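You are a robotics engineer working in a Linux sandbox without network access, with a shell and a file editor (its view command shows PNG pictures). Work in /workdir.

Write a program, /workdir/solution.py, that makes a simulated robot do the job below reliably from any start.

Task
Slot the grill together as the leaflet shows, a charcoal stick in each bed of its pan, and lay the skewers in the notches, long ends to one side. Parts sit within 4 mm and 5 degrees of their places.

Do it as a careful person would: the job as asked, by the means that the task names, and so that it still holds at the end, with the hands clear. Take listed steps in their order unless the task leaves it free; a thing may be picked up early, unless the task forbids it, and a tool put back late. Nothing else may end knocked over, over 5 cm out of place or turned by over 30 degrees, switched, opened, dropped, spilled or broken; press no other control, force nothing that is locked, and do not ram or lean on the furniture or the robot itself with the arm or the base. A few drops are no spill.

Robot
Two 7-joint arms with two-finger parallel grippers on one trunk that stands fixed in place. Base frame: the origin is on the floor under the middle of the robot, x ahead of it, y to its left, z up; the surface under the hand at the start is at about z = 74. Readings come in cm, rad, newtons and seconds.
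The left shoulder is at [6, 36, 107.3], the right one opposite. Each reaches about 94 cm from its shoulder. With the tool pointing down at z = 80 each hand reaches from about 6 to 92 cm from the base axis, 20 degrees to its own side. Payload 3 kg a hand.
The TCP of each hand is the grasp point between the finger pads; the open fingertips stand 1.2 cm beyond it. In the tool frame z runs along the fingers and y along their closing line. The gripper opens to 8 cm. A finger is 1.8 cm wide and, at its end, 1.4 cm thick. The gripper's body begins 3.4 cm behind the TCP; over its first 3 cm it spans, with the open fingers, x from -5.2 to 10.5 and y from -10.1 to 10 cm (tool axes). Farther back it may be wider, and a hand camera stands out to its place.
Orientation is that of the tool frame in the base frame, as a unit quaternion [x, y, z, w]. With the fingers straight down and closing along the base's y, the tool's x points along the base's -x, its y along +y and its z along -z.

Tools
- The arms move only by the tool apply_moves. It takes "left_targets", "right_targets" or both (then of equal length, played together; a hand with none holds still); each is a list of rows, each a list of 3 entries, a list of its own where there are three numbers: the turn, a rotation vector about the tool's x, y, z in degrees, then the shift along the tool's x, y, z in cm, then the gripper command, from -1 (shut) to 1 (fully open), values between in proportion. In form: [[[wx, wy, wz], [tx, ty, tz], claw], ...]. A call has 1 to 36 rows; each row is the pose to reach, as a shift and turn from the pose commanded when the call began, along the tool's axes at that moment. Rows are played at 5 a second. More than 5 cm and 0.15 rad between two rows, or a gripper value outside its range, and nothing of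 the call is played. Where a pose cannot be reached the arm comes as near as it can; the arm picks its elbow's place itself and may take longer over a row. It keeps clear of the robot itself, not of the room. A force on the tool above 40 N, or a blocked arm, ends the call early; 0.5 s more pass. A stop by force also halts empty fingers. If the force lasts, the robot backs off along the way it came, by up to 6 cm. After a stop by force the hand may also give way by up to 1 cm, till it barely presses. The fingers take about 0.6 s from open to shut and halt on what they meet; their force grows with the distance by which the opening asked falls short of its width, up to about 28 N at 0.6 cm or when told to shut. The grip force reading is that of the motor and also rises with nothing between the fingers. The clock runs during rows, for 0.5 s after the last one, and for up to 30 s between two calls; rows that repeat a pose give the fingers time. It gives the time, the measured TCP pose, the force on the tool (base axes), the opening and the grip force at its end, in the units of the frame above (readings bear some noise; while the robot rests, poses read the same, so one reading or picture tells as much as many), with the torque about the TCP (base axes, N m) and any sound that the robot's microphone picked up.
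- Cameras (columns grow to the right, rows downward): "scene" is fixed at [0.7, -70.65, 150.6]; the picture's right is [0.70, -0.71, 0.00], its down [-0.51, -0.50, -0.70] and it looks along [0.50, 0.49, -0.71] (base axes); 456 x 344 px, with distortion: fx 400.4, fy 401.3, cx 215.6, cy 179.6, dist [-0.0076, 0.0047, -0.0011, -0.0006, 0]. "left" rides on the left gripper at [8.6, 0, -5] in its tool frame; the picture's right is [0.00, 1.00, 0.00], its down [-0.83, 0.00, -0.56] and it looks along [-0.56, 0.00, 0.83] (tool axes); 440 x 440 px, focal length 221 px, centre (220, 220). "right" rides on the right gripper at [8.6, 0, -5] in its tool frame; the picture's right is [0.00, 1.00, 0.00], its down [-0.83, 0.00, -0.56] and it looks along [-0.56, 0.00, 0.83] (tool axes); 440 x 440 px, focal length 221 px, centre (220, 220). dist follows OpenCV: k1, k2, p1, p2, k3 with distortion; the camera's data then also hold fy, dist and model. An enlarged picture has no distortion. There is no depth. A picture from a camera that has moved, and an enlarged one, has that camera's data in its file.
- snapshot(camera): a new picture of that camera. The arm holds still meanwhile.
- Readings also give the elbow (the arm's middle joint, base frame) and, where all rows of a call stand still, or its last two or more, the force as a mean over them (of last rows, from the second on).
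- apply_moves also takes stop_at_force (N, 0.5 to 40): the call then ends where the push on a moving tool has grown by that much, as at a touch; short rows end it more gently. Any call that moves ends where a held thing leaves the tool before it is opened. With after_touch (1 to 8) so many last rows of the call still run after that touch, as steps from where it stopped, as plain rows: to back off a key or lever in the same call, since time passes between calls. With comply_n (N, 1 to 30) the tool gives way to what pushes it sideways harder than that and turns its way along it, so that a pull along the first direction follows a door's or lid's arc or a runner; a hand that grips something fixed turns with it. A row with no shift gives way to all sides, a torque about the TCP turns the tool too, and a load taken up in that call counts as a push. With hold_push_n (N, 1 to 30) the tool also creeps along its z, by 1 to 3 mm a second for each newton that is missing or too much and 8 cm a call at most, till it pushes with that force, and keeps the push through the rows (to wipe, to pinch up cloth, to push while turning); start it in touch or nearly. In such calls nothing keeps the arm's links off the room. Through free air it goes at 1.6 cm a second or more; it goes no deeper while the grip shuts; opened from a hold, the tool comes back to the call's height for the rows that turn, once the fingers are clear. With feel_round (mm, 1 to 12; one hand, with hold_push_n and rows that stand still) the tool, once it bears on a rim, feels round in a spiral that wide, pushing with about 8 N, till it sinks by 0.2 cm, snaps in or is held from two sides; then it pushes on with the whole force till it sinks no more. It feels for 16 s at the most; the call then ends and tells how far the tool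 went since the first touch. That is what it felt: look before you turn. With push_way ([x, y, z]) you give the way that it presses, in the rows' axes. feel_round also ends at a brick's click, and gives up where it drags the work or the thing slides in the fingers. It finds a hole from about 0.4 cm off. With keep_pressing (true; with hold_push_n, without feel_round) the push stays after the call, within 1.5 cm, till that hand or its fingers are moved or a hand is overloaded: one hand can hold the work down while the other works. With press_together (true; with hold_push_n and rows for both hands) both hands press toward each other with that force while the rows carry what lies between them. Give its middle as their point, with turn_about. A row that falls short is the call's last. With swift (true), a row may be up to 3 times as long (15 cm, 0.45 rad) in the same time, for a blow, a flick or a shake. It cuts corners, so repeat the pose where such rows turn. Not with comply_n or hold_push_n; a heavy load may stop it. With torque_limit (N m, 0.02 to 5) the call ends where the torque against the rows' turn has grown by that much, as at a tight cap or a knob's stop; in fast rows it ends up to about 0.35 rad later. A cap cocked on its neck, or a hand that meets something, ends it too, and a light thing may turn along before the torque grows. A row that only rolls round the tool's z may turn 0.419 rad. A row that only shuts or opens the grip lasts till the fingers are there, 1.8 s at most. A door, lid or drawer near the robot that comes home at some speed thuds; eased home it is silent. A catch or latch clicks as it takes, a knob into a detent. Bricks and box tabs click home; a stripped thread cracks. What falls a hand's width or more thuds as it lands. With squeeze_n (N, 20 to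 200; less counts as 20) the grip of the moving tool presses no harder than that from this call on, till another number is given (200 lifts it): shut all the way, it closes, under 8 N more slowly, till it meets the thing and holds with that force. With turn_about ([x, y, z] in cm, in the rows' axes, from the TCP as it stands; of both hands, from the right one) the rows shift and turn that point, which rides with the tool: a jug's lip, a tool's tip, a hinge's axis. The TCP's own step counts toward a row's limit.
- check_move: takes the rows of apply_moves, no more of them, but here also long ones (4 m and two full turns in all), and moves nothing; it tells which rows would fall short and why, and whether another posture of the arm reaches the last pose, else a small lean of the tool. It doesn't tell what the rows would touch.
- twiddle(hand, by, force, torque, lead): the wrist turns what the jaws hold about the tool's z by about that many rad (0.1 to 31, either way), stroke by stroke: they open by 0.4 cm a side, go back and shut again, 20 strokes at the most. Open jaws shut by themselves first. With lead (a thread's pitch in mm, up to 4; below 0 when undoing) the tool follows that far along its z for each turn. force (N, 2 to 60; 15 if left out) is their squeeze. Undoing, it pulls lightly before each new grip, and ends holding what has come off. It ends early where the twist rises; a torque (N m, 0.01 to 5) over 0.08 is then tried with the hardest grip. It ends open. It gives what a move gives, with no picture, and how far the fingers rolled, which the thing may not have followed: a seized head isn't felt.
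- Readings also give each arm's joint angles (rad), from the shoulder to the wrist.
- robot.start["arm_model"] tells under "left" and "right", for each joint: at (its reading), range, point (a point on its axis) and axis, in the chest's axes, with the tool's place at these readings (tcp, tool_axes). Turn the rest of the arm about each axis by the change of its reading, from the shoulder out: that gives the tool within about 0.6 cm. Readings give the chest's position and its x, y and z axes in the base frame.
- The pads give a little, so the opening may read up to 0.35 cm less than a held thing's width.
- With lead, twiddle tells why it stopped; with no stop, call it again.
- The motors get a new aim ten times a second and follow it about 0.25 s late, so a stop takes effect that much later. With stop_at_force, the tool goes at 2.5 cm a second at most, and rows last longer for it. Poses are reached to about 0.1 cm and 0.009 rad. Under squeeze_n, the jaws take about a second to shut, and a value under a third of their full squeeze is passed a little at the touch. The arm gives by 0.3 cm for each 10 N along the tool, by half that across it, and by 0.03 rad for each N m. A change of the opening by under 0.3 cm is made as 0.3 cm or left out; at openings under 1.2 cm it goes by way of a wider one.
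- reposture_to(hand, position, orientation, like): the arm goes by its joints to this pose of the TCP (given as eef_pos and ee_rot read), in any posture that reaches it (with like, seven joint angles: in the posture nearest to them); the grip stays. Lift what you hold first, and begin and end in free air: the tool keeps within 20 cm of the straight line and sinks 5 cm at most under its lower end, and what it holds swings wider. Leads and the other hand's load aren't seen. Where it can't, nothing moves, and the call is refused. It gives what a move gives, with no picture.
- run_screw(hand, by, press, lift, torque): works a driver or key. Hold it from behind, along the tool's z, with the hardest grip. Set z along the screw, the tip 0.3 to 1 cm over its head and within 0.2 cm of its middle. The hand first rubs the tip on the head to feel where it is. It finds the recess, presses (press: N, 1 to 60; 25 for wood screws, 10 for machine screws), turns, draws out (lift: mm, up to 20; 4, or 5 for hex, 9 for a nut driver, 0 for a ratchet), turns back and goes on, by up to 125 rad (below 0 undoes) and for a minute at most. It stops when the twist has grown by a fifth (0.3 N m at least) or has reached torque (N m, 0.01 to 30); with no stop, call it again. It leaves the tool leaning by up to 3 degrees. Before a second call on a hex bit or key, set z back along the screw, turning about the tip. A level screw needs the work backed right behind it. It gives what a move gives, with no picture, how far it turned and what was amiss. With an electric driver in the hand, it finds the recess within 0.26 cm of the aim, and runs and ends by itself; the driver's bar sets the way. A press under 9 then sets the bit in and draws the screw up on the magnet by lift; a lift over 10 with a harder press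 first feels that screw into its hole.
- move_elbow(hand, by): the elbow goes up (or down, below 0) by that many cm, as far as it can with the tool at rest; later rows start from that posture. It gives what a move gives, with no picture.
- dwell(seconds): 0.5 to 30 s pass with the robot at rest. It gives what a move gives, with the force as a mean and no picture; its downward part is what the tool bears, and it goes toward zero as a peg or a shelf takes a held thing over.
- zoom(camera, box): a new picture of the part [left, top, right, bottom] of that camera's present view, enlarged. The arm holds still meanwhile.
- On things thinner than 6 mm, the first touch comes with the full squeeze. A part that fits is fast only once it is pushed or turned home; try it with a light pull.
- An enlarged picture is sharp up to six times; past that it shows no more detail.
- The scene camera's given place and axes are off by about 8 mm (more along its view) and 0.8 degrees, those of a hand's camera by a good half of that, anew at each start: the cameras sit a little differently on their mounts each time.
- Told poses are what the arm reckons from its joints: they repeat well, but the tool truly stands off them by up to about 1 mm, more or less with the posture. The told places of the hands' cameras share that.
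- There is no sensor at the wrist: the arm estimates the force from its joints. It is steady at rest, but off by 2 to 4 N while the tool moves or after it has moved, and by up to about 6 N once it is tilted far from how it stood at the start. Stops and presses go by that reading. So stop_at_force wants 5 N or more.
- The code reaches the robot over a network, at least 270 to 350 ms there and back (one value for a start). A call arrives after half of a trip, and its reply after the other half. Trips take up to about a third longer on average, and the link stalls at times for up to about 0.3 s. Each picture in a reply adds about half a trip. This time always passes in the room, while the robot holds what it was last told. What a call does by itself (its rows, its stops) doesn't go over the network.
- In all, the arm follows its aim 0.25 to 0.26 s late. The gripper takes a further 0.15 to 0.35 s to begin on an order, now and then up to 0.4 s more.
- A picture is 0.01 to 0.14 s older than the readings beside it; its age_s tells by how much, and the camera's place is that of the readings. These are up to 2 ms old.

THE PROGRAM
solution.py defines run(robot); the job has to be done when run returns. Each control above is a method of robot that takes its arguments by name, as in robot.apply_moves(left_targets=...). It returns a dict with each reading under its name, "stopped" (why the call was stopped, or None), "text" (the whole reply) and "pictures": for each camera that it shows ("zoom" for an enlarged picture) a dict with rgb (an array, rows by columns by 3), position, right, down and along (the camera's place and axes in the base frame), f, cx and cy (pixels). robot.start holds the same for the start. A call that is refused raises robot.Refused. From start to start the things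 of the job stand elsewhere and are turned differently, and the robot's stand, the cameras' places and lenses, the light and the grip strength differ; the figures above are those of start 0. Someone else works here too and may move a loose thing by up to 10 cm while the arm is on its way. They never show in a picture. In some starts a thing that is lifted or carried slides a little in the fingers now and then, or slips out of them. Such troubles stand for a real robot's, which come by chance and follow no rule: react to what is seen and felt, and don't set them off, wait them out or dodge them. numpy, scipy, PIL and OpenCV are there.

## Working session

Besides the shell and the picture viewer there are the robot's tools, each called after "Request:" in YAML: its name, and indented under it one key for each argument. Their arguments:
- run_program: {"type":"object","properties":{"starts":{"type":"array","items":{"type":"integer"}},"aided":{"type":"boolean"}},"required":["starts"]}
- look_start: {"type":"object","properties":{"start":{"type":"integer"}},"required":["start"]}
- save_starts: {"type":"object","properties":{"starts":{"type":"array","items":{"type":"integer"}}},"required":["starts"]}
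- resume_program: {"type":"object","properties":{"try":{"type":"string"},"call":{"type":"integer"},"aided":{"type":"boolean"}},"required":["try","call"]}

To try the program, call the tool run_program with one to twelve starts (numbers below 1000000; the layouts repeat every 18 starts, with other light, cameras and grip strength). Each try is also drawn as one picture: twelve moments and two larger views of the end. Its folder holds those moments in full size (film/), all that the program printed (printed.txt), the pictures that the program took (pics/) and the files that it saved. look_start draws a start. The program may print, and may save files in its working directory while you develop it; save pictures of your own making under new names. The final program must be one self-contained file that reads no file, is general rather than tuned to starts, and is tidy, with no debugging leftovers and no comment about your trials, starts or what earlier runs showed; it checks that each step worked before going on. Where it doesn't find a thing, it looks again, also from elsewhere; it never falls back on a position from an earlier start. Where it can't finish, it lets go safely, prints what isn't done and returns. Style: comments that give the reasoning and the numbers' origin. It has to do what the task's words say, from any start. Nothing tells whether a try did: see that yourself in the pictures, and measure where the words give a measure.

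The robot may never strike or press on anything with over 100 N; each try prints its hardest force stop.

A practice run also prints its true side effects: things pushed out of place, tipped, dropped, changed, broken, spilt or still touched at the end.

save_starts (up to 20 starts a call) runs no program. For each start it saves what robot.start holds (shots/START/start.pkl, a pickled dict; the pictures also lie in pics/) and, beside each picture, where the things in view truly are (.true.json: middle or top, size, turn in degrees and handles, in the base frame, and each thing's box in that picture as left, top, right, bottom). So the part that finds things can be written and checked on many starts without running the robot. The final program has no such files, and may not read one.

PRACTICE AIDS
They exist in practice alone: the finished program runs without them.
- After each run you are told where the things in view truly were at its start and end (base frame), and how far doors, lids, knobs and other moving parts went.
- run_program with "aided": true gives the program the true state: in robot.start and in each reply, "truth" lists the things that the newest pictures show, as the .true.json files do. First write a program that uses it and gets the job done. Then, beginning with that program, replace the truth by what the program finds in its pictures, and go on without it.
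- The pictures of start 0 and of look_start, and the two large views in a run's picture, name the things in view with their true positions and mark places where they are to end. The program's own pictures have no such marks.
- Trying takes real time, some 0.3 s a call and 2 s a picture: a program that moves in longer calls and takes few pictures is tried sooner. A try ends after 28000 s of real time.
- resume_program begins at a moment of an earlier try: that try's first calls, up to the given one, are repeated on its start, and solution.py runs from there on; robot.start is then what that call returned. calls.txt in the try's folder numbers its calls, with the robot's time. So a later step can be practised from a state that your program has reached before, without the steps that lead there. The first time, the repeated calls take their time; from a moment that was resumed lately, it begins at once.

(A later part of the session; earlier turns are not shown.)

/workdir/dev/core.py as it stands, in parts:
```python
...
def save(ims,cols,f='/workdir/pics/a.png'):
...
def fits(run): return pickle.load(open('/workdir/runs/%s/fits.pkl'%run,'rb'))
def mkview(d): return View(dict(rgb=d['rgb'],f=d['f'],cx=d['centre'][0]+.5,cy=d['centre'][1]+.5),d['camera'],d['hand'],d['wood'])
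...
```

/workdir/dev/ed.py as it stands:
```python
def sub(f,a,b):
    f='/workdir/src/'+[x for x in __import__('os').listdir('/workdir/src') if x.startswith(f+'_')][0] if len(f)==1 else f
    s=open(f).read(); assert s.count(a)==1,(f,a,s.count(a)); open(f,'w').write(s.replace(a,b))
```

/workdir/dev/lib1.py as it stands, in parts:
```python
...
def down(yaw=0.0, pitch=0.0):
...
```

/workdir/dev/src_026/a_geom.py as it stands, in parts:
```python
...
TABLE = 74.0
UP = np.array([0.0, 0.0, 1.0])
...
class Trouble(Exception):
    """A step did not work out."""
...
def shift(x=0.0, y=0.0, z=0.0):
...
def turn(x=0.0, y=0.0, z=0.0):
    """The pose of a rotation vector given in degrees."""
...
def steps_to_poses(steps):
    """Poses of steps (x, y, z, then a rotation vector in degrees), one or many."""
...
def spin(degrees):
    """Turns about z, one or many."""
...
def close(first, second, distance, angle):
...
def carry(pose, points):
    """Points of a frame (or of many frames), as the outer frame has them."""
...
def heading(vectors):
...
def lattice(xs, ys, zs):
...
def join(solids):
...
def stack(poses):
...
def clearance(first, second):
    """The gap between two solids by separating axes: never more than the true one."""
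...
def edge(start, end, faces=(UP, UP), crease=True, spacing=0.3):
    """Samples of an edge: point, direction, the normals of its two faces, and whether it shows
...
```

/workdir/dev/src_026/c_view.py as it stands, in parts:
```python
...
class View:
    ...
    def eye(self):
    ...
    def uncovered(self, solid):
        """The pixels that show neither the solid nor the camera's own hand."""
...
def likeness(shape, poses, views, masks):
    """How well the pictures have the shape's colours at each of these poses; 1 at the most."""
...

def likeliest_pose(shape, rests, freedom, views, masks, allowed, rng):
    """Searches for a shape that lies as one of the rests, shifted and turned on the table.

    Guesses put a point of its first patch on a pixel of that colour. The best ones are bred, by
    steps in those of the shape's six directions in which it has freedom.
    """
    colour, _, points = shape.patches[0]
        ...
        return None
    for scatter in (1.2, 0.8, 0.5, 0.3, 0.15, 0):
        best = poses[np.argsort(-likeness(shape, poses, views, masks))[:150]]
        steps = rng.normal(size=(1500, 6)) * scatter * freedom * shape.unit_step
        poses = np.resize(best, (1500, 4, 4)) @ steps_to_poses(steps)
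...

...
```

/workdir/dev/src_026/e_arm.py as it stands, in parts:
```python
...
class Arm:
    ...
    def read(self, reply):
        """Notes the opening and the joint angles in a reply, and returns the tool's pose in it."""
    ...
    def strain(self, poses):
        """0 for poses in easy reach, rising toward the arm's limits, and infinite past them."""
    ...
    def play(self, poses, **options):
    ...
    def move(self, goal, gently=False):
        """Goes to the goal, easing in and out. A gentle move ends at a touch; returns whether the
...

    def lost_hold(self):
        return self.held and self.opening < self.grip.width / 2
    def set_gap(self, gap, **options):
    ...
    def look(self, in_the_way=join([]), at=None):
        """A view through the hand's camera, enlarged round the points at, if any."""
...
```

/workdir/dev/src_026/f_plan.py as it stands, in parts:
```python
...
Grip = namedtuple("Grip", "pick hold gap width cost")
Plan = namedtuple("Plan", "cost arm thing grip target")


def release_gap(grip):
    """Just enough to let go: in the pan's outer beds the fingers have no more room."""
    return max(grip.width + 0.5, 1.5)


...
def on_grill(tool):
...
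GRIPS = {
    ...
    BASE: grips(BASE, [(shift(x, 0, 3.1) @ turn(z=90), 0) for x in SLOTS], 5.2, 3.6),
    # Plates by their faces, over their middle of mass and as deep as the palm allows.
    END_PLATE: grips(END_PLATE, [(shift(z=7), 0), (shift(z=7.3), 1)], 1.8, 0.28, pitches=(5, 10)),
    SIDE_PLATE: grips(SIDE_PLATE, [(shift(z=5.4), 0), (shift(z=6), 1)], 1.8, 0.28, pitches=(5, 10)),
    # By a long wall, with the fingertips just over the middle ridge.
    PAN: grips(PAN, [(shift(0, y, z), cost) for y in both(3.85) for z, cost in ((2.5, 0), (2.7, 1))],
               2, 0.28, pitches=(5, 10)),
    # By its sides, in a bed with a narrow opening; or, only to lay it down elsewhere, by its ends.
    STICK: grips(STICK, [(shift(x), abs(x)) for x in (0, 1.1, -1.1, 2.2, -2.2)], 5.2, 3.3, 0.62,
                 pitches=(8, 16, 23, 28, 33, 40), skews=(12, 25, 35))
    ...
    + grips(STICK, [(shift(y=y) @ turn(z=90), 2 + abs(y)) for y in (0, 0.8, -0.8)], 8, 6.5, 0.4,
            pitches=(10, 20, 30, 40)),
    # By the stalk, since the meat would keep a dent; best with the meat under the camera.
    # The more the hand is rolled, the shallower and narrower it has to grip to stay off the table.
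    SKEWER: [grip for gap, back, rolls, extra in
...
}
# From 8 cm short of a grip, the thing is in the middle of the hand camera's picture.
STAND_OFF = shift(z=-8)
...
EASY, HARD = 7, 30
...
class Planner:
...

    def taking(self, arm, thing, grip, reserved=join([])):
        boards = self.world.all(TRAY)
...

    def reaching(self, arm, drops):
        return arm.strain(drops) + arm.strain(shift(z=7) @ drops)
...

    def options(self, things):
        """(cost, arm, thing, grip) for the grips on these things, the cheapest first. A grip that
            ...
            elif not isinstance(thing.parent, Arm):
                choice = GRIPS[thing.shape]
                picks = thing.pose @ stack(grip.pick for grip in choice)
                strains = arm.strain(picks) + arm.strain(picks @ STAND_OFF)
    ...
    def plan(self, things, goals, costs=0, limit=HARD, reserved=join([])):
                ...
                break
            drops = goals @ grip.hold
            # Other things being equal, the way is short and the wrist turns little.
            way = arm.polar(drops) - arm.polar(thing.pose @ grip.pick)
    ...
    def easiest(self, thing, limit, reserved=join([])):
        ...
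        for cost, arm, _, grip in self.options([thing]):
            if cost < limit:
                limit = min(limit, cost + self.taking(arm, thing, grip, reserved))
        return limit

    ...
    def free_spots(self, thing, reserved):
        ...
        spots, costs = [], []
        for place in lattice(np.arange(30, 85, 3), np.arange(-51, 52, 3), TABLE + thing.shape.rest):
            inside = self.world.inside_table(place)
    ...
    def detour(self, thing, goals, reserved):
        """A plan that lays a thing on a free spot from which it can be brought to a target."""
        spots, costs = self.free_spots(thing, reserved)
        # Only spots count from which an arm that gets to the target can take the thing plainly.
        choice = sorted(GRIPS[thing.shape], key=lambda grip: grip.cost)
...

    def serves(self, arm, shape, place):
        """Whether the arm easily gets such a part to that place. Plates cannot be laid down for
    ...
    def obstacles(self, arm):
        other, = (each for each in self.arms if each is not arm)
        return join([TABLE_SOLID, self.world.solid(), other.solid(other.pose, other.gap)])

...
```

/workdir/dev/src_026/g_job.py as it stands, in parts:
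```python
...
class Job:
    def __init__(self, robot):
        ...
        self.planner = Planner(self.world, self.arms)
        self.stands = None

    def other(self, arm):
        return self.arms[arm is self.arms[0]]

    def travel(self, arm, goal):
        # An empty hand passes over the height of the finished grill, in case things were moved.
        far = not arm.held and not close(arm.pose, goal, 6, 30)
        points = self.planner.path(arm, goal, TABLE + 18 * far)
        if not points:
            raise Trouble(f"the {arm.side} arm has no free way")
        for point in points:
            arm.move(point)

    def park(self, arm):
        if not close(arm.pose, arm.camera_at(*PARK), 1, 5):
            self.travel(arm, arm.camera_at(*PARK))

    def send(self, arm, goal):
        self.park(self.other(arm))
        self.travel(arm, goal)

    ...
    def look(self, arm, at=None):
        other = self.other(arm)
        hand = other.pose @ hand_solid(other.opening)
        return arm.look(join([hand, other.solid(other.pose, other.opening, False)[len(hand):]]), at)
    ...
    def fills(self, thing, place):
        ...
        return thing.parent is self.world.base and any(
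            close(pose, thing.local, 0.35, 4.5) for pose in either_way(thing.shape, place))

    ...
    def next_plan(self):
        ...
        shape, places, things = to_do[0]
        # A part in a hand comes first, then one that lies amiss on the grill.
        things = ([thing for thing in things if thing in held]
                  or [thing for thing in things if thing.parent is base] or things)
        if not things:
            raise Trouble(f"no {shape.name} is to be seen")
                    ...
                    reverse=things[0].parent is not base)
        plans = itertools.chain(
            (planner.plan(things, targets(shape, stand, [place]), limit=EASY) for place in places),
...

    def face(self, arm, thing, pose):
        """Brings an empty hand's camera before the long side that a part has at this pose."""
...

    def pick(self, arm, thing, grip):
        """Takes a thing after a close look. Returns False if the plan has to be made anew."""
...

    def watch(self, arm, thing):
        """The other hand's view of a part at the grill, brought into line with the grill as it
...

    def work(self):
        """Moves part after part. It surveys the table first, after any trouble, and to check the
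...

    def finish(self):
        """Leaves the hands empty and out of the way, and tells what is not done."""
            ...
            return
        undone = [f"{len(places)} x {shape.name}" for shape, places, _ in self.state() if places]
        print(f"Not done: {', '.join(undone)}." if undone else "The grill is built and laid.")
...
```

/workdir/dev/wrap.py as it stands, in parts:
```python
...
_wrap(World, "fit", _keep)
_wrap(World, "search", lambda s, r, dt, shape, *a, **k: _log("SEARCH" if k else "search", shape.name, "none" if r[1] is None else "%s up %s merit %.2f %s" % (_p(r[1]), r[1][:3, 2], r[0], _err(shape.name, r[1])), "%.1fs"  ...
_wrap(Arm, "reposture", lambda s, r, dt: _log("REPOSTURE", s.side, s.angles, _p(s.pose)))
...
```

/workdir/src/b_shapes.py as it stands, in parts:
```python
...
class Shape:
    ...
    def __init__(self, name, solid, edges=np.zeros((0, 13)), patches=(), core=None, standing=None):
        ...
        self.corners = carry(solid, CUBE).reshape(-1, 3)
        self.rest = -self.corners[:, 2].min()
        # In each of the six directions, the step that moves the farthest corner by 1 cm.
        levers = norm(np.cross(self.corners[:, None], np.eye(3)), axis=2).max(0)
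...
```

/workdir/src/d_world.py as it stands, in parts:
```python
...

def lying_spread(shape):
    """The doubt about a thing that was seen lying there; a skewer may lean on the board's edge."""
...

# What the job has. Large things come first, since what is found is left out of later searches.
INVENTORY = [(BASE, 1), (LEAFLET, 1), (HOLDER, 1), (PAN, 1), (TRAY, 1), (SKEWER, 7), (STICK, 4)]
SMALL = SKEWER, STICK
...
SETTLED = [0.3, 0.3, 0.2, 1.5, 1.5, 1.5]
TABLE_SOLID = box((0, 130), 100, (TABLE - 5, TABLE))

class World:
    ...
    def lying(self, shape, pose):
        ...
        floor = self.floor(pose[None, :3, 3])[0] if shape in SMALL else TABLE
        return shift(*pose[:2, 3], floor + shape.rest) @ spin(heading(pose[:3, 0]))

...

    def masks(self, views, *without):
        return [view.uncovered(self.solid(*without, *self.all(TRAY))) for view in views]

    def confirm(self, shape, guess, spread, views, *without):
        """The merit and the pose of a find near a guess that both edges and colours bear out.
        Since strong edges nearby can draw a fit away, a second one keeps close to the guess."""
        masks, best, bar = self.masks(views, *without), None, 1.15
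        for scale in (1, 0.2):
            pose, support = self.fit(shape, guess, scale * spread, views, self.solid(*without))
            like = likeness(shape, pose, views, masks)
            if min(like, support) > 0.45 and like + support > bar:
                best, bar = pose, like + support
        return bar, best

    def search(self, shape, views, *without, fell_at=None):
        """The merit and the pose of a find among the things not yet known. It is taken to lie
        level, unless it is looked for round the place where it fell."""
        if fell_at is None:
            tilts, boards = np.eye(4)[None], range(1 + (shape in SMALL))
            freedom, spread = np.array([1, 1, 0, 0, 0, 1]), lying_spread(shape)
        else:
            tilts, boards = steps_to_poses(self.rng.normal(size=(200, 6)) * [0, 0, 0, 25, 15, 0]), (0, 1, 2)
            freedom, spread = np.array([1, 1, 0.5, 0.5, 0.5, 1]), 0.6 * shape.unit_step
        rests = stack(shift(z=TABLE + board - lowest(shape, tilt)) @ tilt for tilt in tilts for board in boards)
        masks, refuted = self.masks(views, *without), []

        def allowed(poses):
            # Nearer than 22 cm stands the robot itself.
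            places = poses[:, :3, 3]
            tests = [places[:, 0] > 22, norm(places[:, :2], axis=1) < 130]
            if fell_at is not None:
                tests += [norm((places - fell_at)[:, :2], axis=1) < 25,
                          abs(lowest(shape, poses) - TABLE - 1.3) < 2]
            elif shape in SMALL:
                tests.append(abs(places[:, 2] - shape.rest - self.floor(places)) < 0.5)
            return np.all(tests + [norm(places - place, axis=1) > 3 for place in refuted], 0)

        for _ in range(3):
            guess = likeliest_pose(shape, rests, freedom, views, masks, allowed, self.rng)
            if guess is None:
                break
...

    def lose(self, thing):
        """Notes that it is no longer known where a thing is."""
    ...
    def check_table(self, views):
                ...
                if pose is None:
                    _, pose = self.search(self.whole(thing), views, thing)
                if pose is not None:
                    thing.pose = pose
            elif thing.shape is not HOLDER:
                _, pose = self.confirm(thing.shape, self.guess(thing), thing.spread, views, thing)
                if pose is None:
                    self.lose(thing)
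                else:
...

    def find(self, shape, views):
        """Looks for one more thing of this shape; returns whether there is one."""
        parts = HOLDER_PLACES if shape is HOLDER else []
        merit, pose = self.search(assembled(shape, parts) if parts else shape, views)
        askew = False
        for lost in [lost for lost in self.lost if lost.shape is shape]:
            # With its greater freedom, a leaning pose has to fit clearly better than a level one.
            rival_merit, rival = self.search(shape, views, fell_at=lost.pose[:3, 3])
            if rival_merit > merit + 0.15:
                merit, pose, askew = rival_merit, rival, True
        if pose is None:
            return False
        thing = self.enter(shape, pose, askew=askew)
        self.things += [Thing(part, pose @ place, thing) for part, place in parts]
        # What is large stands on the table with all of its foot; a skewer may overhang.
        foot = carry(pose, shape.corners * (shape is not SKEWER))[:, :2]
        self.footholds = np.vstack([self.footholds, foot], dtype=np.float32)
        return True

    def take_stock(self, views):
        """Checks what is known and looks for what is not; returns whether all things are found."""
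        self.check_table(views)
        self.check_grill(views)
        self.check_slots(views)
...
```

```bash
cd /workdir; python - <<'E'
exec(open('/workdir/dev/ed.py').read())
import re
def between(f,a,b,new):
    f='/workdir/src/'+[x for x in __import__('os').listdir('/workdir/src') if x.startswith(f+'_')][0]
    s=open(f).read(); assert s.count(a)==1,(a,s.count(a)); i=s.index(a); j=s.index(b,i) if b else len(s); open(f,'w').write(s[:i]+new+s[j:])
open('/workdir/dev/ed.py','a').write('''
def between(f,a,b,new):
    f='/workdir/src/'+[x for x in __import__('os').listdir('/workdir/src') if x.startswith(f+'_')][0]
    s=open(f).read(); assert s.count(a)==1,(a,s.count(a)); i=s.index(a); j=s.index(b,i) if b else len(s); open(f,'w').write(s[:i]+new+s[j:])
''')
sub('b','''        self.rest = -self.corners[:, 2].min()
''','')
between('d','def lying_spread(shape):','# What the job has.','''def at_rest(shape):
    """The pose in which a shape lies on a level floor at the origin; a plate lies on its face."""
    pose = turn(x=90 * (shape in PLATES))
    return shift(z=-lowest(shape, pose)) @ pose


def lying_spread(shape):
    """The doubt about a thing that was seen lying there; a skewer may lean on the board's edge."""
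    swing = 40 / np.ptp(shape.corners[:, 0])
    if shape is SKEWER:
        return np.array([0.4, 0.3, 0.05, 0.01, 1, 2])
    if shape in PLATES:
        return np.array([0.4, 0.02, 0.4, 0.05, swing, 0.05])
    return np.array([0.4, 0.4, 0.02 if shape is STICK else 0.05, 0.05, 0.05, swing])


''')
sub('d','''INVENTORY = [(BASE, 1), (LEAFLET, 1), (HOLDER, 1), (PAN, 1), (TRAY, 1), (SKEWER, 7), (STICK, 4)]''',
'''INVENTORY = [(BASE, 1), (LEAFLET, 1), (HOLDER, 1), (PAN, 1), (TRAY, 1), (SIDE_PLATE, 2),
             (END_PLATE, 2), (SKEWER, 7), (STICK, 4)]''')
sub('d','''        return shift(*pose[:2, 3], floor + shape.rest) @ spin(heading(pose[:3, 0]))''',
'''        return shift(*pose[:2, 3], floor) @ spin(heading(pose[:3, 0])) @ at_rest(shape)''')
between('d','    def masks(self, views, *without):','    def lose(self, thing):','''    def masks(self, views, *without):
        return [view.uncovered(self.solid(*without, *self.all(TRAY))) for view in views]

    def confirm(self, shape, guess, spread, views, masks, *without):
        """The find near a guess that both edges and colours bear out. Since strong edges nearby
        can draw a fit away, a second one keeps close to the guess."""
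        best = NOTHING
        for scale in (1, 0.2):
            pose, support = self.fit(shape, guess, scale * spread, views, self.solid(*without))
            like = likeness(shape, pose, views, masks)
            if min(like, support) > 0.45 and like + support > best.merit:
                best = Find(like + support, pose)
        return best

    def search(self, shape, rests, spread, possible, views, masks, *without):
        """The find of a shape that lies as one of the rests, at a pose that is possible."""
        refuted = []

        def allowed(poses):
            # Nearer than 22 cm stands the robot itself.
            places = poses[:, :3, 3]
            return np.all([possible(poses), places[:, 0] > 22, norm(places[:, :2], axis=1) < 130,
                           *(norm(places - place, axis=1) > 3 for place in refuted)], 0)

        for _ in range(3):
            guess = likeliest_pose(shape, rests, spread, views, masks, allowed, self.rng)
            if guess is None:
                break
            find = self.confirm(shape, guess, spread, views, masks, *without)
            if find is not NOTHING:
                return find
            refuted.append(guess[:3, 3])
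        return NOTHING

    def search_level(self, shape, views, *without):
        """Looks for a thing that lies level on the table or, if it is small, on the board."""
        def on_floor(poses):
            floor = self.floor(poses[:, :3, 3]) if shape in SMALL else TABLE
            return abs(poses[:, 2, 3] - at_rest(shape)[2, 3] - floor) < 0.5

        rests = stack(shift(z=TABLE + board) @ at_rest(shape) for board in (0, shape in SMALL))
        return self.search(shape, rests, lying_spread(shape), on_floor, views,
                           self.masks(views, *without), *without)

    def search_askew(self, lost, views, on_grill):
        """Looks for a thing that lies anyhow near where it was lost: on the table or on something
        low, or else on the grill. There only the parts of its own colour can be masked out."""
        shape, colour = lost.shape, lost.shape.patches[0][0]
        if on_grill:
            heights, middle, radius = range(2, 15), self.base.pose[:3, 3], 19
            alike = join(thing.solid for thing in self.things if thing.shape is LEAFLET
                         or any(patch[0] == colour for patch in thing.shape.patches))
            masks = [view.uncovered(alike) for view in views]
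        else:
            heights, middle, radius, masks = range(3), lost.pose[:3, 3], 25, self.masks(views)

        def near(poses):
            height = lowest(shape, poses) - TABLE
            return ((norm((poses[:, :3, 3] - middle)[:, :2], axis=1) < radius)
                    & (height > heights[0] - 0.7) & (height < heights[-1] + 1.3))

        tilts = steps_to_poses(self.rng.normal(size=(200, 6)) * [0, 0, 0, 25, 15, 0])
        rests = stack(shift(z=TABLE + height - lowest(shape, tilt)) @ tilt
                      for tilt in tilts @ at_rest(shape) for height in heights)
        return self.search(shape, rests, 0.6 * shape.unit_step, near, views, masks)

''')
sub('d','''                    _, pose = self.search(self.whole(thing), views, thing)
''','''                    pose = self.search_level(self.whole(thing), views, thing).pose
''')
sub('d','''                _, pose = self.confirm(thing.shape, self.guess(thing), thing.spread, views, thing)
''','''                pose = self.confirm(thing.shape, self.guess(thing), thing.spread, views,
                                    self.masks(views, thing), thing).pose
''')
between('d','    def find(self, shape, views):','    def take_stock(','''    def find(self, shape, views):
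        """Looks for one more thing of this shape; returns whether there is one."""
        parts = HOLDER_PLACES if shape is HOLDER else []
        best = level = self.search_level(assembled(shape, parts) if parts else shape, views)
        parent = None
        for lost in [lost for lost in self.lost if lost.shape is shape]:
            # With its greater freedom, a leaning pose has to fit clearly better than a level one.
            rival = self.search_askew(lost, views, on_grill=False)
            if rival.merit > best.merit + 0.15:
                best = rival
            if best is NOTHING and self.base:
                best, parent = self.search_askew(lost, views, on_grill=True), self.base
                break
        if best is NOTHING:
            return False
        thing = self.enter(shape, best.pose, parent, askew=best is not level)
        self.things += [Thing(part, best.pose @ place, thing) for part, place in parts]
        # What is large stands on the table with all of its foot; a skewer may overhang.
        foot = carry(best.pose, shape.corners * (shape is not SKEWER))[:, :2]
        self.footholds = np.vstack([self.footholds, foot], dtype=np.float32)
        return True

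''')
sub('d','''TABLE_SOLID = box''','''# The merit of a find is the share of its edges plus that of its colours that the pictures show.
Find = namedtuple("Find", "merit pose")
NOTHING = Find(1.15, None)
TABLE_SOLID = box''')
sub('c','''def likeliest_pose(shape, rests, freedom, views, masks, allowed, rng):''','''def likeliest_pose(shape, rests, spread, views, masks, allowed, rng):''')
sub('c','''    steps in those of the shape's six directions in which it has freedom.
''','''    steps in proportion to the spread.
''')
sub('c','''    for scatter in (1.2, 0.8, 0.5, 0.3, 0.15, 0):''','''    for scatter in (3, 2, 1.2, 0.7, 0.35, 0):''')
sub('c','''        steps = rng.normal(size=(1500, 6)) * scatter * freedom * shape.unit_step''','''        steps = rng.normal(size=(1500, 6)) * scatter * spread''')
# ---- arm
sub('e','''    def lost_hold(self):''','''    def wipe(self, way):
        """Presses down with 10 N, well over the error of the force reading, and slides that way."""
        shares = np.r_[np.zeros(6), np.linspace(0, 1, 30)]
        self.play([shift(*way * share) @ self.pose for share in shares], hold_push_n=10,
                  push_way=(-UP @ self.pose[:3, :3]).tolist())

    def lost_hold(self):''')
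# ---- planner
sub('f','''Plan = namedtuple("Plan", "cost arm thing grip target")
''','''# relay is the grip by which the other hand takes the thing over at the target, if it does.
Plan = namedtuple("Plan", "cost arm thing grip target relay", defaults=[None])
''')
sub('f','''    return max(grip.width + 0.5, 1.5)
''','''    return np.clip(grip.width + 0.5, 1.5, 8)


def pinches(shape, grip):
    """Whether a grip holds a plate by its edges, so that a finger is under it once it stands."""
    return shape in PLATES and grip.width > 1
''')
between('f','''    # Plates by their faces''','''    # By a long wall''','''    # Plates by their faces, over their middle of mass and as deep as the palm allows; or off
    # their middle, to leave room for the other hand. That one pinches a fallen plate by its
    # edges, with one finger in the cut-out or in a notch and the fingertips on the table.
    END_PLATE: grips(END_PLATE, [(shift(z=7), 0), (shift(z=7.3), 1)], 1.8, 0.28, pitches=(5, 10))
    + grips(END_PLATE, [(shift(x, 0, 7.5), 4) for x in both(4, 4.8)], 3, 0.28, pitches=(20, 30))
    + grips(END_PLATE, [(shift(z=3.5) @ turn(x=a), 2) for a in both(90)], 8, 7, 0.98),
    SIDE_PLATE: grips(SIDE_PLATE, [(shift(z=5.4), 0), (shift(z=6), 1)], 1.8, 0.28, pitches=(5, 10))
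    + grips(SIDE_PLATE, [(shift(x, 0, 6), 4) for x in both(1.7)], 3, 0.28, pitches=(20,))
    + grips(SIDE_PLATE, [(shift(x, 0, 3.7) @ turn(x=a), 2) for x in both(3.4) for a in both(90)],
            8, 7.3, 0.98),
''')
sub('f','''    # By its sides, in a bed with a narrow opening; or, only to lay it down elsewhere, by its ends.
''','''    # By its sides, in a bed with a narrow opening; or by its ends, in a bed over the pan's walls.
''')
sub('f','''            pitches=(10, 20, 30, 40)),
''','''            pitches=(10, 20, 30, 40))
    + grips(STICK, [(turn(z=90), 6)], 8, 6.5, 1.8),
''')
sub('f','''# From 8 cm short''','''# Where the shut fingertips press on a thing to draw it along, coming from 7 mm over its top.
PRESSES = {
    shape: grips(shape, [(top @ shift(z=0.7) @ twist, 0) for top in tops
                         for twist in spin(np.arange(0, 180, 30))], 0, 0, 1.2, pitches=(15, 30, 45))
    for shape, tops in (
        (STICK, [shift(x, 0, 1.5) for x in (0, *both(2.2))]),
        (SKEWER, [shift(x, 0, 0.4) for x in (11, -5)]),
        (END_PLATE, [shift(z=4.5) @ turn(x=a) for a in both(90)]),
        (SIDE_PLATE, [shift(x, 0, 4) @ turn(x=a) for x in (0, *both(12)) for a in both(90)]))}
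# Poses of a plate between the hands: high before the chest, and tilted so that both point down.
MEETINGS = stack(shift(*place) @ turn(z=yaw) @ turn(x=roll)
                 for place in lattice((40, 46, 52), (-6, 0, 6), TABLE + 26)
                 for yaw in range(0, 360, 15) for roll in both(45))
# From 8 cm short''')
between('f','''    def taking(self''','''    def reaching(self''','''    def other(self, arm):
        return self.arms[arm is self.arms[0]]

    def around(self, thing):
        """All that a thing may bump into when it slides."""
        on_board = self.world.floor(thing.pose[None, :3, 3]) > TABLE
        return self.world.solid(thing, *(self.world.all(TRAY) if on_board else []))

    def taking(self, arm, thing, grip, reserved=join([])):
        carried = isinstance(thing.parent, Thing)
        support = self.world.group(thing.parent) if carried else self.world.all(TRAY)
        # A thing that the fingers turn into line needs the room to swing.
        turned = thing.pose @ grip.pick @ inv(grip.hold)
        if (abs(turned[:3, 0] @ thing.pose[:3, 1]) > 0.1
                and clearance(turned @ thing.shape.solid, self.around(thing)) < 0.5):
            return np.inf
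        return self.crowding(arm, thing.pose @ grip.pick, grip.gap, thing, support, reserved)

''')
sub('f','''    def options(self, things):''','''    def options(self, things, choices=GRIPS):''')
sub('f','''                choice = GRIPS[thing.shape]
''','''                choice = choices[thing.shape]
''')
sub('f','''            drops = goals @ grip.hold
            # Other''','''            if pinches(thing.shape, grip):
                continue
            drops = goals @ grip.hold
            # Other''')
sub('f','''TABLE + thing.shape.rest):''','''TABLE + at_rest(thing.shape)[2, 3]):''')
sub('f','''        spots, costs = self.free_spots(thing, reserved)
''','''        if self.easiest(thing, HARD) == HARD:
            return None
        spots, costs = self.free_spots(thing, reserved)
''')
sub('f','''            if cost < limit:
                limit = min(limit, cost + self.taking(arm, thing, grip, reserved))
''','''            if cost < limit:
                limit = min(limit, cost + (arm.held is not thing and self.taking(arm, thing, grip, reserved)))
''')
sub('f','''    def serves(self''','''    def relay(self, thing, goals):
        """A plan that pinches a fallen plate and holds it out to the other hand, which can then
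        bring it to one of the goals."""
        best, limit = None, HARD
        for cost, giver, _, pinch in self.options([thing]):
            if cost >= limit or not pinches(thing.shape, pinch):
                continue
            cost += self.taking(giver, thing, pinch)
            taker = self.other(giver)
            for grip in GRIPS[thing.shape]:
                if (pinches(thing.shape, grip) or
                        clearance(pinch.hold @ hand_solid(8), grip.hold @ hand_solid(grip.gap)) < 0.8):
                    continue
                # Each hand is at its grip, or on its way to it or from it.
                ways = [(arm, MEETINGS[:, None] @ hold @ np.array([np.eye(4), STAND_OFF]))
                        for arm, hold in ((giver, pinch.hold), (taker, grip.hold))]
                totals = (cost + grip.cost + self.reaching(taker, goals @ grip.hold).min()
                          + sum((arm.strain(way) + 1 + way[..., 2, 2]).sum(1) for arm, way in ways))
                for k in np.argsort(totals):
                    if totals[k] >= limit:
                        break
                    solids = [arm.solid(way[k], gap) for (arm, way), gap in zip(ways, (8, grip.gap))]
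                    if clearance(*solids) > 0.7 and clearance(join(solids), self.world.solid()) > 3:
                        best, limit = Plan(totals[k], giver, thing, pinch, MEETINGS[k], grip), totals[k]
        return best

    def freeing(self, thing, way):
        """How far a thing has to slide that way till it is easy to take; infinite if it bumps into
        something first, or leaves the part of the table that is known."""
        world, own, others = self.world, thing.pose, self.around(thing)
        room = min(clearance(thing.solid, others), 0.3) - 0.15
        inside, found = min(world.inside_table(own[:3, 3]), 0), []
        for length in np.arange(1.5, 22, 1.5):
            thing.pose = shift(*way * length) @ own
            if clearance(thing.solid, others) < room or world.inside_table(thing.pose[:3, 3]) < inside:
                break
            thing.pose = world.lying(thing.shape, thing.pose)
            if self.easiest(thing, 2 * EASY) < 2 * EASY:
                found.append(length)
            # It goes 3 cm farther if it can, since it may lag or turn.
            if len(found) == 3:
                break
        thing.pose = own
        return max(found, default=np.inf)

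    def drag(self, thing):
        """A plan that draws a thing which no grip gets at to where one does, by pressing on it."""
        best, limit = None, HARD
        if thing.parent or thing.shape not in PRESSES:
            return None
        presses = [option for option in self.options([thing], PRESSES) if option[0] < limit]
        middle = carry(thing.pose, thing.shape.corners).mean(0)
        for way in spin(heading(thing.pose[:3, 0]) + np.arange(0, 360, 30))[:, :3, 0]:
            length = None
            for cost, arm, _, press in presses:
                # A thing keeps its heading only if it is drawn by its middle or its leading end.
                lead = (thing.pose @ press.pick @ shift(z=1.2))[:3, 3] - middle
                if cost >= limit or norm(lead[:2] - max(lead @ way, 0) * way[:2]) > 1.2:
                    continue
                length = length or self.freeing(thing, way)
                if length == np.inf:
                    break
                total = cost + length / 5
                for gone in np.linspace(0, length, 6):
                    pose = shift(*way * gone) @ thing.pose @ press.pick
                    if total < limit:
                        total += (arm.strain(pose) + self.crowding(arm, pose, 0, thing, self.world.all(TRAY), join([]))) / 3
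                if total < limit:
                    best, limit = Plan(total, arm, thing, press, shift(*way * length) @ thing.pose), total
        return best

    def serves(self''')
sub('f','''        other, = (each for each in self.arms if each is not arm)
        return join''','''        other = self.other(arm)
        return join''')
sub('f','''        other, = (each for each in self.arms if each is not arm)
''','''        other = self.other(arm)
''')
# ---- job
sub('g','''        self.stands = None

    def other(self, arm):
        return self.arms[arm is self.arms[0]]
''','''        self.other = self.planner.other
        self.stands = None
''')
sub('g','''            close(pose, thing.local, 0.35, 4.5) for pose in either_way(thing.shape, place))''','''            close(pose, thing.local, 0.35 * thing.slack, 4.5 * thing.slack)
            for pose in either_way(thing.shape, place))''')
between('g','''        plans = itertools.chain(''','''    def face(self''','''        goals = targets(shape, stand, places)
        plans = itertools.chain(
            (planner.plan(things, targets(shape, stand, [place]), limit=EASY) for place in places),
            (self.detour(thing, stand, places) for thing in things if shape not in PLATES),
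            (planner.plan(things, targets(shape, stand, [place])) for place in places),
            (planner.relay(thing, goals) for thing in things if shape in PLATES),
            map(planner.drag, things))
        plan = next(filter(None, plans), None)
        if not plan:
            # If it is only just off its place, it shall not hold up the rest.
            for thing in things:
                thing.slack = 2
            raise Trouble(f"there is no way to get a {shape.name} to its place")
        return plan

''')
between('g','''    def pick(self, arm''','''    def watch(self''','''    def approach(self, arm, thing, grip):
        """Brings the hand before its grip, and returns the doubt that is left about the thing."""
        spread = thing.spread
        thing.failed.append(id(grip))
        self.unwind(arm)
        if thing.shape not in SMALL:
            self.unwind(self.other(arm))
        if thing.shape in PLATES and thing.parent and not thing.askew:
            # From over its grip the camera sees a plate edge on, so it first looks at its face.
            self.park(self.other(arm))
            self.face(arm, thing, thing.pose)
            views = [self.close_up(arm, thing)]
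            self.world.measure(thing.parent, views, thing.parent.spread)
            self.world.measure(thing, views, [0.3, 0.1, 0.1, 1, 0.5, 0.5])
            spread = [0.05, 0.25, 0.05, 1, 0.1, 1]
        arm.gap = grip.gap
        self.send(arm, thing.pose @ grip.pick @ STAND_OFF)
        return spread

    def close_in(self, arm, thing, grip, spread):
        """Brings the fingers to their grip after a close look. Returns False if that look shows
        the grip to be impossible, so that the plan has to be made anew."""
        # A small thing is looked at once more from just above, since it may have been moved, and
        # so is a plate that nearly fills the opening.
        for short in (3, 0) if thing.shape in SMALL or pinches(thing.shape, grip) else (0,):
            self.world.measure(thing, [self.look(arm)], spread)
            goal = thing.pose @ grip.pick
            if not np.isfinite(self.planner.taking(arm, thing, grip) + arm.strain(goal)):
                arm.move(self.planner.clear_of_all(arm, arm.pose))
                return False
            back = (inv(goal) @ arm.pose)[2, 3]
            arm.move(goal @ shift(z=back))
            if not arm.move(goal @ shift(z=-short), gently=True):
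                raise Trouble(f"the hand met something on its way to the {thing.shape.name}")
        return True

    def grasp(self, arm, thing, grip):
        # The gripper's full squeeze can crush a stalk; 20 N is its least.
        arm.set_gap(0, squeeze_n=20 if thing.shape in SMALL else 200)
        if not -0.12 - 0.15 * grip.width < arm.opening - grip.width < 0.22:
            arm.set_gap(grip.gap)
            arm.move(arm.pose @ STAND_OFF)
            raise Trouble(f"the fingers missed the {thing.shape.name}")
        arm.held, arm.grip, arm.origin = thing, grip._replace(cost=0), (arm.pose, thing.parent)
        thing.parent, thing.local, thing.failed, thing.slack = arm, inv(grip.hold), [], 1

    def pick(self, arm, thing, grip):
        """Takes a thing and lifts it. Returns False if the plan has to be made anew."""
        if not self.close_in(arm, thing, grip, self.approach(arm, thing, grip)):
            return False
        self.grasp(arm, thing, grip)
        # A stick that has rolled in the fingers is 3 mm narrower, and would roll again in its bed.
        rolled = thing.shape is STICK and arm.opening < grip.width - 0.17
        if rolled:
            arm.grip = grip._replace(cost=EASY)
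        arm.move(self.planner.clear_of_all(arm, arm.pose))
        return not rolled

    def drag(self, arm, thing, press, target):
        way = (target - thing.pose)[:3, 3]
        if self.close_in(arm, thing, press, self.approach(arm, thing, press)):
            self.world.lose(thing)
            arm.wipe(way)
            arm.move(arm.pose @ STAND_OFF)
            self.survey()

    def hand_over(self, giver, meeting, grip):
        thing, taker = giver.held, self.other(giver)
        self.send(giver, meeting @ inv(thing.local))
        taker.gap = grip.gap
        self.travel(taker, thing.pose @ grip.pick @ STAND_OFF)
        if not self.close_in(taker, thing, grip, [0.15, 0.3, 0.15, 2, 0.5, 2]):
            raise Trouble(f"the {thing.shape.name} hangs out of reach")
        self.grasp(taker, thing, grip)
        # If it has to be put away, then into the holder.
        taker.origin = next(((slot @ grip.hold, parent) for parent, shape, slot
                             in self.world.vacant_slots() if shape is thing.shape))
        giver.held = None
        giver.set_gap(8)
        giver.move(giver.pose @ STAND_OFF)

''')
between('g','''    def work(self):''','''    def finish(self):''','''    def carry_out(self, plan):
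        """Returns whether a thing was put where the plan has it."""
        _, arm, thing, grip, target, relay = plan
        if grip.width == 0:
            self.drag(arm, thing, grip, target)
        elif arm.held or self.pick(arm, thing, grip):
            if not relay:
                self.put(arm, target)
                return True
            self.hand_over(arm, target, relay)
        return False

    def work(self):
        """Moves part after part. It surveys the table first, after any trouble, and to check the
        result, and it gives up after five troubles in a row or four moves for each part."""
        troubles = moves = 0
        while troubles < 5 and moves < 64:
            try:
                self.back_off()
                for arm in self.arms:
                    # A load is not carried about for a survey, but a plate goes back into its
                    # holder only at need. If putting it back has failed, the survey comes first.
                    upright = arm.held and arm.held.shape in PLATES and not pinches(arm.held.shape, arm.grip)
                    if arm.held and troubles in ((3,) if upright else (1, 3)):
                        self.put_back(arm)
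                self.survey(thorough=troubles > 1)
                surveyed = moves
                while moves < 64 and (plan := self.next_plan()):
                    moves += 1
                    if self.carry_out(plan):
                        troubles = 0
                if moves == surveyed:
                    return
            except Trouble as trouble:
                print(f"Trouble: {trouble}.")
                troubles += 1

''')
sub('g','''        undone = [''','''        for thing in self.world.things:
            thing.slack = 1
        undone = [''')
sub('/workdir/dev/wrap.py','''_wrap(World, "search", lambda s, r, dt, shape, *a, **k: _log("SEARCH" if k else "search", shape.name,''','''_wrap(World, "search", lambda s, r, dt, shape, rests, *a, **k: _log("SEARCH%d" % (len(rests) // 200) if len(rests) > 9 else "search", shape.name,''')
E
grep -n "\.rest\b" src/*.py dev/*.py | head; python dev/dry.py q 0 3 15 | tail -8 | cut -c1-160
```

```text
dev/keep_solution.py:201:        self.rest = -self.corners[:, 2].min()
dev/keep_solution.py:735:        return shift(*pose[:2, 3], floor + shape.rest) @ spin(heading(pose[:3, 0]))
dev/keep_solution.py:780:        rests = [shift(z=TABLE + board + shape.rest) for board in range(1 + (shape in SMALL))]
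dev/keep_solution.py:787:                tests.append(abs(places[:, 2] - shape.rest - self.floor(places)) < 0.5)
dev/keep_solution.py:1228:        for place in lattice(np.arange(30, 85, 3), np.arange(-51, 52, 3), TABLE + thing.shape.rest):
The grill is built and laid.
3 Lc>8 Le0 Le0 Lp0 Lc0 Rc0 Lc0 Lc0 Ls0 Ls0 Rk1 Rk0 Rk1 Rk0 Rk0 Rk3 Lk>9 Rk0 calls 294 rows 3073 21s
   Lc>12 [92.41 18.16] 33 -> [72. 45.] -120 at [-2.53  0.07  0.52] axis [ 0.53 -0.11 -0.84] 0.3s
   Lc>5 [88.08 47.81] -91 -> [84. 45.] -90 at [-0.   -0.87  0.39] axis [ 0.    0.17 -0.98] 1.5s
   Lc>12 [93.4  36.27] -138 -> [84. 45.] 180 at [ 1.36 -0.12  0.55] axis [-0.43  0.2  -0.88] 1.3s
   Rk>10 [ 86.11 -29.22] -83 -> [ 54. -12.] 150 at [ 6.3  -0.28  0.77] axis [ 0.    0.34 -0.94] 1.4s
The grill is built and laid.
15 Lc>12 Le1 Le0 Lp0 Lc0 Lc5 Lc>5 Lc0 Lc>12 Lc0 Ls1 Ls0 Rk1 Rk0 Rk1 Rk0 Rk1 Rk0 Rk>10 Lk0 calls 322 rows 3240 19s
```

```bash
cd /workdir; python - <<'E'
exec(open('/workdir/dev/ed.py').read())
sub('c','''    steps in proportion to the spread.
''','''    steps in proportion to the spread, in the directions in which that is not slight.
''')
sub('c','''    for scatter in (3, 2, 1.2, 0.7, 0.35, 0):''','''    for scatter in (2.5, 1.7, 1.1, 0.6, 0.3, 0):''')
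sub('c','''* scatter * spread
''','''* scatter * spread * (spread > 0.1)
''')
sub('f','''cost + (arm.held is not thing and self.taking(arm, thing, grip, reserved)))''','''cost + self.taking(arm, thing, grip, reserved))''')
sub('f','''        if self.easiest(thing, HARD) == HARD:
''','''        if not isinstance(thing.parent, Arm) and self.easiest(thing, HARD) == HARD:
''')
E
cat > /tmp/d.py <<'E'
exec(open('/workdir/dev/st.py').read())
J=state('026_start36',264); W=J.world
FS=fits('026_start36'); G=[f for f in FS if f['n']<=264 and len(f['views'])==8][-1]
views=[mkview(v) for v in G['views']]
lost=Thing(SIDE_PLATE,shift(60,-15,88)@turn(z=-90)); W.lost=[lost]
t=time.time(); print(W.search_level(SIDE_PLATE,views),W.search_askew(lost,views,False),time.time()-t)
print(W.take_stock(views),[(x.pose[:3,3],x.askew) for x in W.all(SIDE_PLATE)])
for x in W.all(STICK): x.slack=2
for i in range(4):
    t=time.time(); p=J.next_plan(); print(p.cost,p.arm.side,p.thing.shape.name,p.thing.pose[:3,3],p.target[:3,3],p.grip.width,(p.thing.pose@p.grip.pick)[:3,2:].T,p.relay is not None,'%.1fs'%(time.time()-t))
    if p.relay: print((p.target@p.grip.hold)[:3],(p.target@p.relay.hold)[:3]); break
    if on_grill(p.target@p.grip.hold): p.thing.attach(W.base)
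    p.thing.pose=p.target
E
python /tmp/d.py 2>&1 | cut -c1-220
```

```text
Find(merit=np.float64(1.8042411603363522), pose=array([[ -0.02,   0.  ,  -1.  ,  71.6 ],
       [ -1.  ,  -0.  ,   0.02, -16.56],
       [ -0.  ,   1.  ,   0.  ,  74.16],
       [  0.  ,   0.  ,   0.  ,   1.  ]])) Find(merit=np.float64(1.8090794392633045), pose=array([[ -0.02,  -0.01,  -1.  ,  71.58],
       [ -1.  ,   0.  ,   0.02, -16.55],
       [  0.  ,   1.  ,  -0.01,  74.26],
       [  0.  ,   0.  ,   0.  ,   1.  ]])) 5.08455491065979
True [(array([50.71, 16.16, 74.73]), False), (array([ 71.6 , -16.56,  74.16]), False)]
6.001761954872064 left charcoal stick [55.01 -6.07 82.47] [55.59 -6.61 82.37] 6.5 [[ 0.01 -0.02 -1.  ]
 [55.   -6.04 84.27]] False 1.8s
0.16013639492779183 right side plate [50.71 16.16 74.73] [ 50.94 -14.87  80.58] 0.28 [[-0.   -0.   -1.  ]
 [50.72 16.16 80.13]] False 0.4s
Traceback (most recent call last):
  File "/tmp/d.py", line 10, in <module>
    t=time.time(); p=J.next_plan(); print(p.cost,p.arm.side,p.thing.shape.name,p.thing.pose[:3,3],p.target[:3,3],p.grip.width,(p.thing.pose@p.grip.pick)[:3,2:].T,p.relay is not None,'%.1fs'%(time.time()-t))
                     ~~~~~~~~~~~^^
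  File "/workdir/src/g_job.py", line 158, in next_plan
    plan = next(filter(None, plans), None)
  File "/workdir/src/g_job.py", line 156, in <genexpr>
    (planner.relay(thing, goals) for thing in things if shape in PLATES),
     ~~~~~~~~~~~~~^^^^^^^^^^^^^^
  File "/workdir/src/f_plan.py", line 277, in relay
    + sum((arm.strain(way) + 1 + way[..., 2, 2]).sum(1) for arm, way in ways))
      ~~~^^^^^^^^^^^^^^^^^^^^^^^^^^^^^^^^^^^^^^^^^^^^^^^^^^^^^^^^^^^^^^^^^^^^
  File "/workdir/src/f_plan.py", line 277, in <genexpr>
    + sum((arm.strain(way) + 1 + way[..., 2, 2]).sum(1) for arm, way in ways))
           ~~~~~~~~~~^^^^^
  File "/workdir/src/e_arm.py", line 71, in strain
    span, polar = norm(wrist - self.shoulder, axis=-1), self.polar(poses)
                                                        ~~~~~~~~~~^^^^^^^
  File "/workdir/src/e_arm.py", line 50, in polar
    local = spin(-heading(offset)) @ poses @ DOWN
            ~~~~^^^^^^^^^^^^^^^^^^
  File "/workdir/src/a_geom.py", line 52, in spin
    return steps_to_poses(np.multiply.outer(degrees, np.eye(6)[5]))
  File "/workdir/src/a_geom.py", line 44, in steps_to_poses
    poses[..., :3, :3] = Rotation.from_rotvec(steps[..., 3:], degrees=True).as_matrix()
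                         ~~~~~~~~~~~~~~~~~~~~^^^^^^^^^^^^^^^^^^^^^^^^^^^^^^
  File "scipy/spatial/transform/_rotation.pyx", line 1280, in scipy.spatial.transform._rotation.Rotation.from_rotvec
ValueError: Expected `rot_vec` to have shape (3,) or (N, 3), got (432, 2, 3)
```

```bash
cd /workdir; python - <<'E'
exec(open('/workdir/dev/ed.py').read())
sub('a','''    poses[..., :3, :3] = Rotation.from_rotvec(steps[..., 3:], degrees=True).as_matrix()
''','''    turns = Rotation.from_rotvec(steps[..., 3:].reshape(-1, 3), degrees=True)
    poses[..., :3, :3] = turns.as_matrix().reshape(steps.shape[:-1] + (3, 3))
''')
sub('g','''        # A part in a hand comes first, then one that lies amiss on the grill.
        things = ([thing for thing in things if thing in held]
                  or [thing for thing in things if thing.parent is base] or things)
''','''        # A part in a hand comes first, then one that lies amiss on the grill, or a fallen plate.
        things = ([thing for thing in things if thing in held]
                  or [thing for thing in things if thing.parent is base]
                  or [thing for thing in things if thing.parent is None] or things)
''')
E
python /tmp/d.py 2>&1 | cut -c1-220 | tail -n +9
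```

```text
6.001761954872064 left charcoal stick [55.01 -6.07 82.47] [55.59 -6.61 82.37] 6.5 [[ 0.01 -0.02 -1.  ]
 [55.   -6.04 84.27]] False 1.6s
Traceback (most recent call last):
  File "/tmp/d.py", line 10, in <module>
    t=time.time(); p=J.next_plan(); print(p.cost,p.arm.side,p.thing.shape.name,p.thing.pose[:3,3],p.target[:3,3],p.grip.width,(p.thing.pose@p.grip.pick)[:3,2:].T,p.relay is not None,'%.1fs'%(time.time()-t))
                     ~~~~~~~~~~~^^
  File "/workdir/src/g_job.py", line 164, in next_plan
    raise Trouble(f"there is no way to get a {shape.name} to its place")
Trouble: there is no way to get a side plate to its place
```

```bash
cd /workdir; cat > /tmp/d2.py <<'E'
exec(open('/tmp/d.py').read().split("for i in range(4)")[0].replace('print(W.search_level(SIDE_PLATE,views),W.search_askew(lost,views,False),time.time()-t)',''))
t=[x for x in W.all(SIDE_PLATE) if x.parent is None][0]; P=J.planner
print({o.shape.name:round(float(clearance(t.solid,o.solid)),2) for o in W.things if o is not t and clearance(t.solid,o.solid)<4}, W.inside_table(t.pose[:3,3]))
for way in spin(heading(t.pose[:3, 0]) + np.arange(0, 360, 30))[:, :3, 0]: print(way,P.freeing(t,way),end='; ')
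own=t.pose
for L in (9,12,15,18,21):
    t.pose=W.lying(t.shape,shift(0,L)@own); print(L,P.easiest(t,HARD),W.inside_table(t.pose[:3,3]))
t.pose=own
save([topview(J,extra=[t.solid])[100:600,200:900]],1)
E
python /tmp/d2.py 2>&1 | cut -c1-420
```

```text
True [(array([50.71, 16.16, 74.73]), False), (array([ 71.6 , -16.56,  74.16]), False)]
{'base': 0.83, 'leaflet': 0.14, 'end plate': 2.8} 17.196756112543266
[-0.02 -1.    0.  ] inf; [ 0.48 -0.88  0.  ] inf; [ 0.85 -0.52  0.  ] inf; [ 1.   -0.02  0.  ] inf; [0.88 0.48 0.  ] inf; [0.52 0.85 0.  ] inf; [0.02 1.   0.  ] 18.0; [-0.48  0.88  0.  ] inf; [-0.85  0.52  0.  ] inf; [-1.    0.02  0.  ] inf; [-0.88 -0.48  0.  ] inf; [-0.52 -0.85  0.  ] inf; 9 30 13.061704898931945
12 30 11.683354640450085
15 5.635318518230192 10.305004381968228
18 4.399999999999917 8.92665412348637
21 4.399999999999917 7.548303865004513
```

View /workdir/pics/a.png

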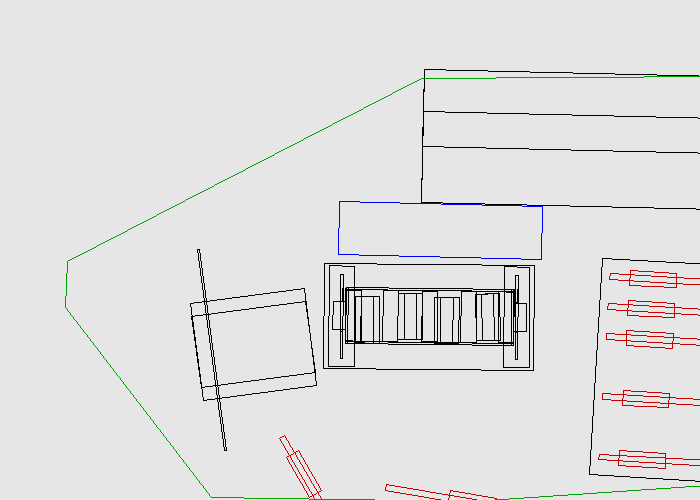

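```bash
cd /workdir; cat >> /tmp/d2.py <<'E'
R=[]
for c,arm,_,g in P.options([t],PRESSES):
    if not np.isfinite(c): continue
    p=t.pose@g.pick
    if p[1,3]<-20: continue
    cl=[]
    for L in np.linspace(0,18,6):
        s=arm.solid(shift(0,L)@p,0,False); cl.append(min((clearance(s,o.solid),o.shape.name[:3]) for o in W.things if o is not t))
    R.append((min(cl)[0],arm.side,round(c,1),p[:3,3].round(0),p[:3,2].round(1),p[:3,0].round(1),' '.join('%s%.1f'%(n,x) for x,n in cl)))
for r in sorted(R,key=lambda r:-r[0])[:8]: print(*r[1:])
E
python /tmp/d2.py 2>&1 | cut -c1-220 | tail -8
```

```text
right 1.9 [68. -5. 76.] [-0.2  0.1 -1. ] [ 0.8 -0.5 -0.3] lea1.2 end0.9 end1.5 end0.5 bas1.6 sid1.0
right 1.9 [68. -4. 76.] [-0.3  0.  -1. ] [ 1.  -0.  -0.3] lea2.4 lea2.6 end2.6 sid1.9 sid1.8 sid-0.3
right 3.8 [68. -5. 76.] [-0.4  0.3 -0.9] [-0.7  0.5  0.5] lea-0.4 lea1.3 bas2.3 end1.5 bas1.7 sid1.3
right 3.8 [68. -5. 76.] [-0.4  0.3 -0.9] [ 0.7 -0.5 -0.5] lea-0.4 lea1.3 bas2.3 end1.5 bas1.7 sid2.9
left 0.0 [68. -4. 76.] [-0.  0. -1.] [ 1. -0. -0.] end1.1 end1.0 end1.0 sid1.3 sid0.2 sid-0.6
right 0.0 [68. -4. 76.] [-0.  0. -1.] [ 1. -0. -0.] end1.1 end1.0 end1.0 sid1.3 sid0.2 sid-0.6
left 0.0 [68. -4. 76.] [-0.  0. -1.] [ 0.9 -0.5 -0. ] pan0.7 end0.0 end-0.0 end0.5 sid1.4 sid-0.7
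right 0.0 [68. -4. 76.] [-0.  0. -1.] [ 0.9 -0.5 -0. ] pan0.7 end0.0 end-0.0 end0.5 sid1.4 sid-0.7
```

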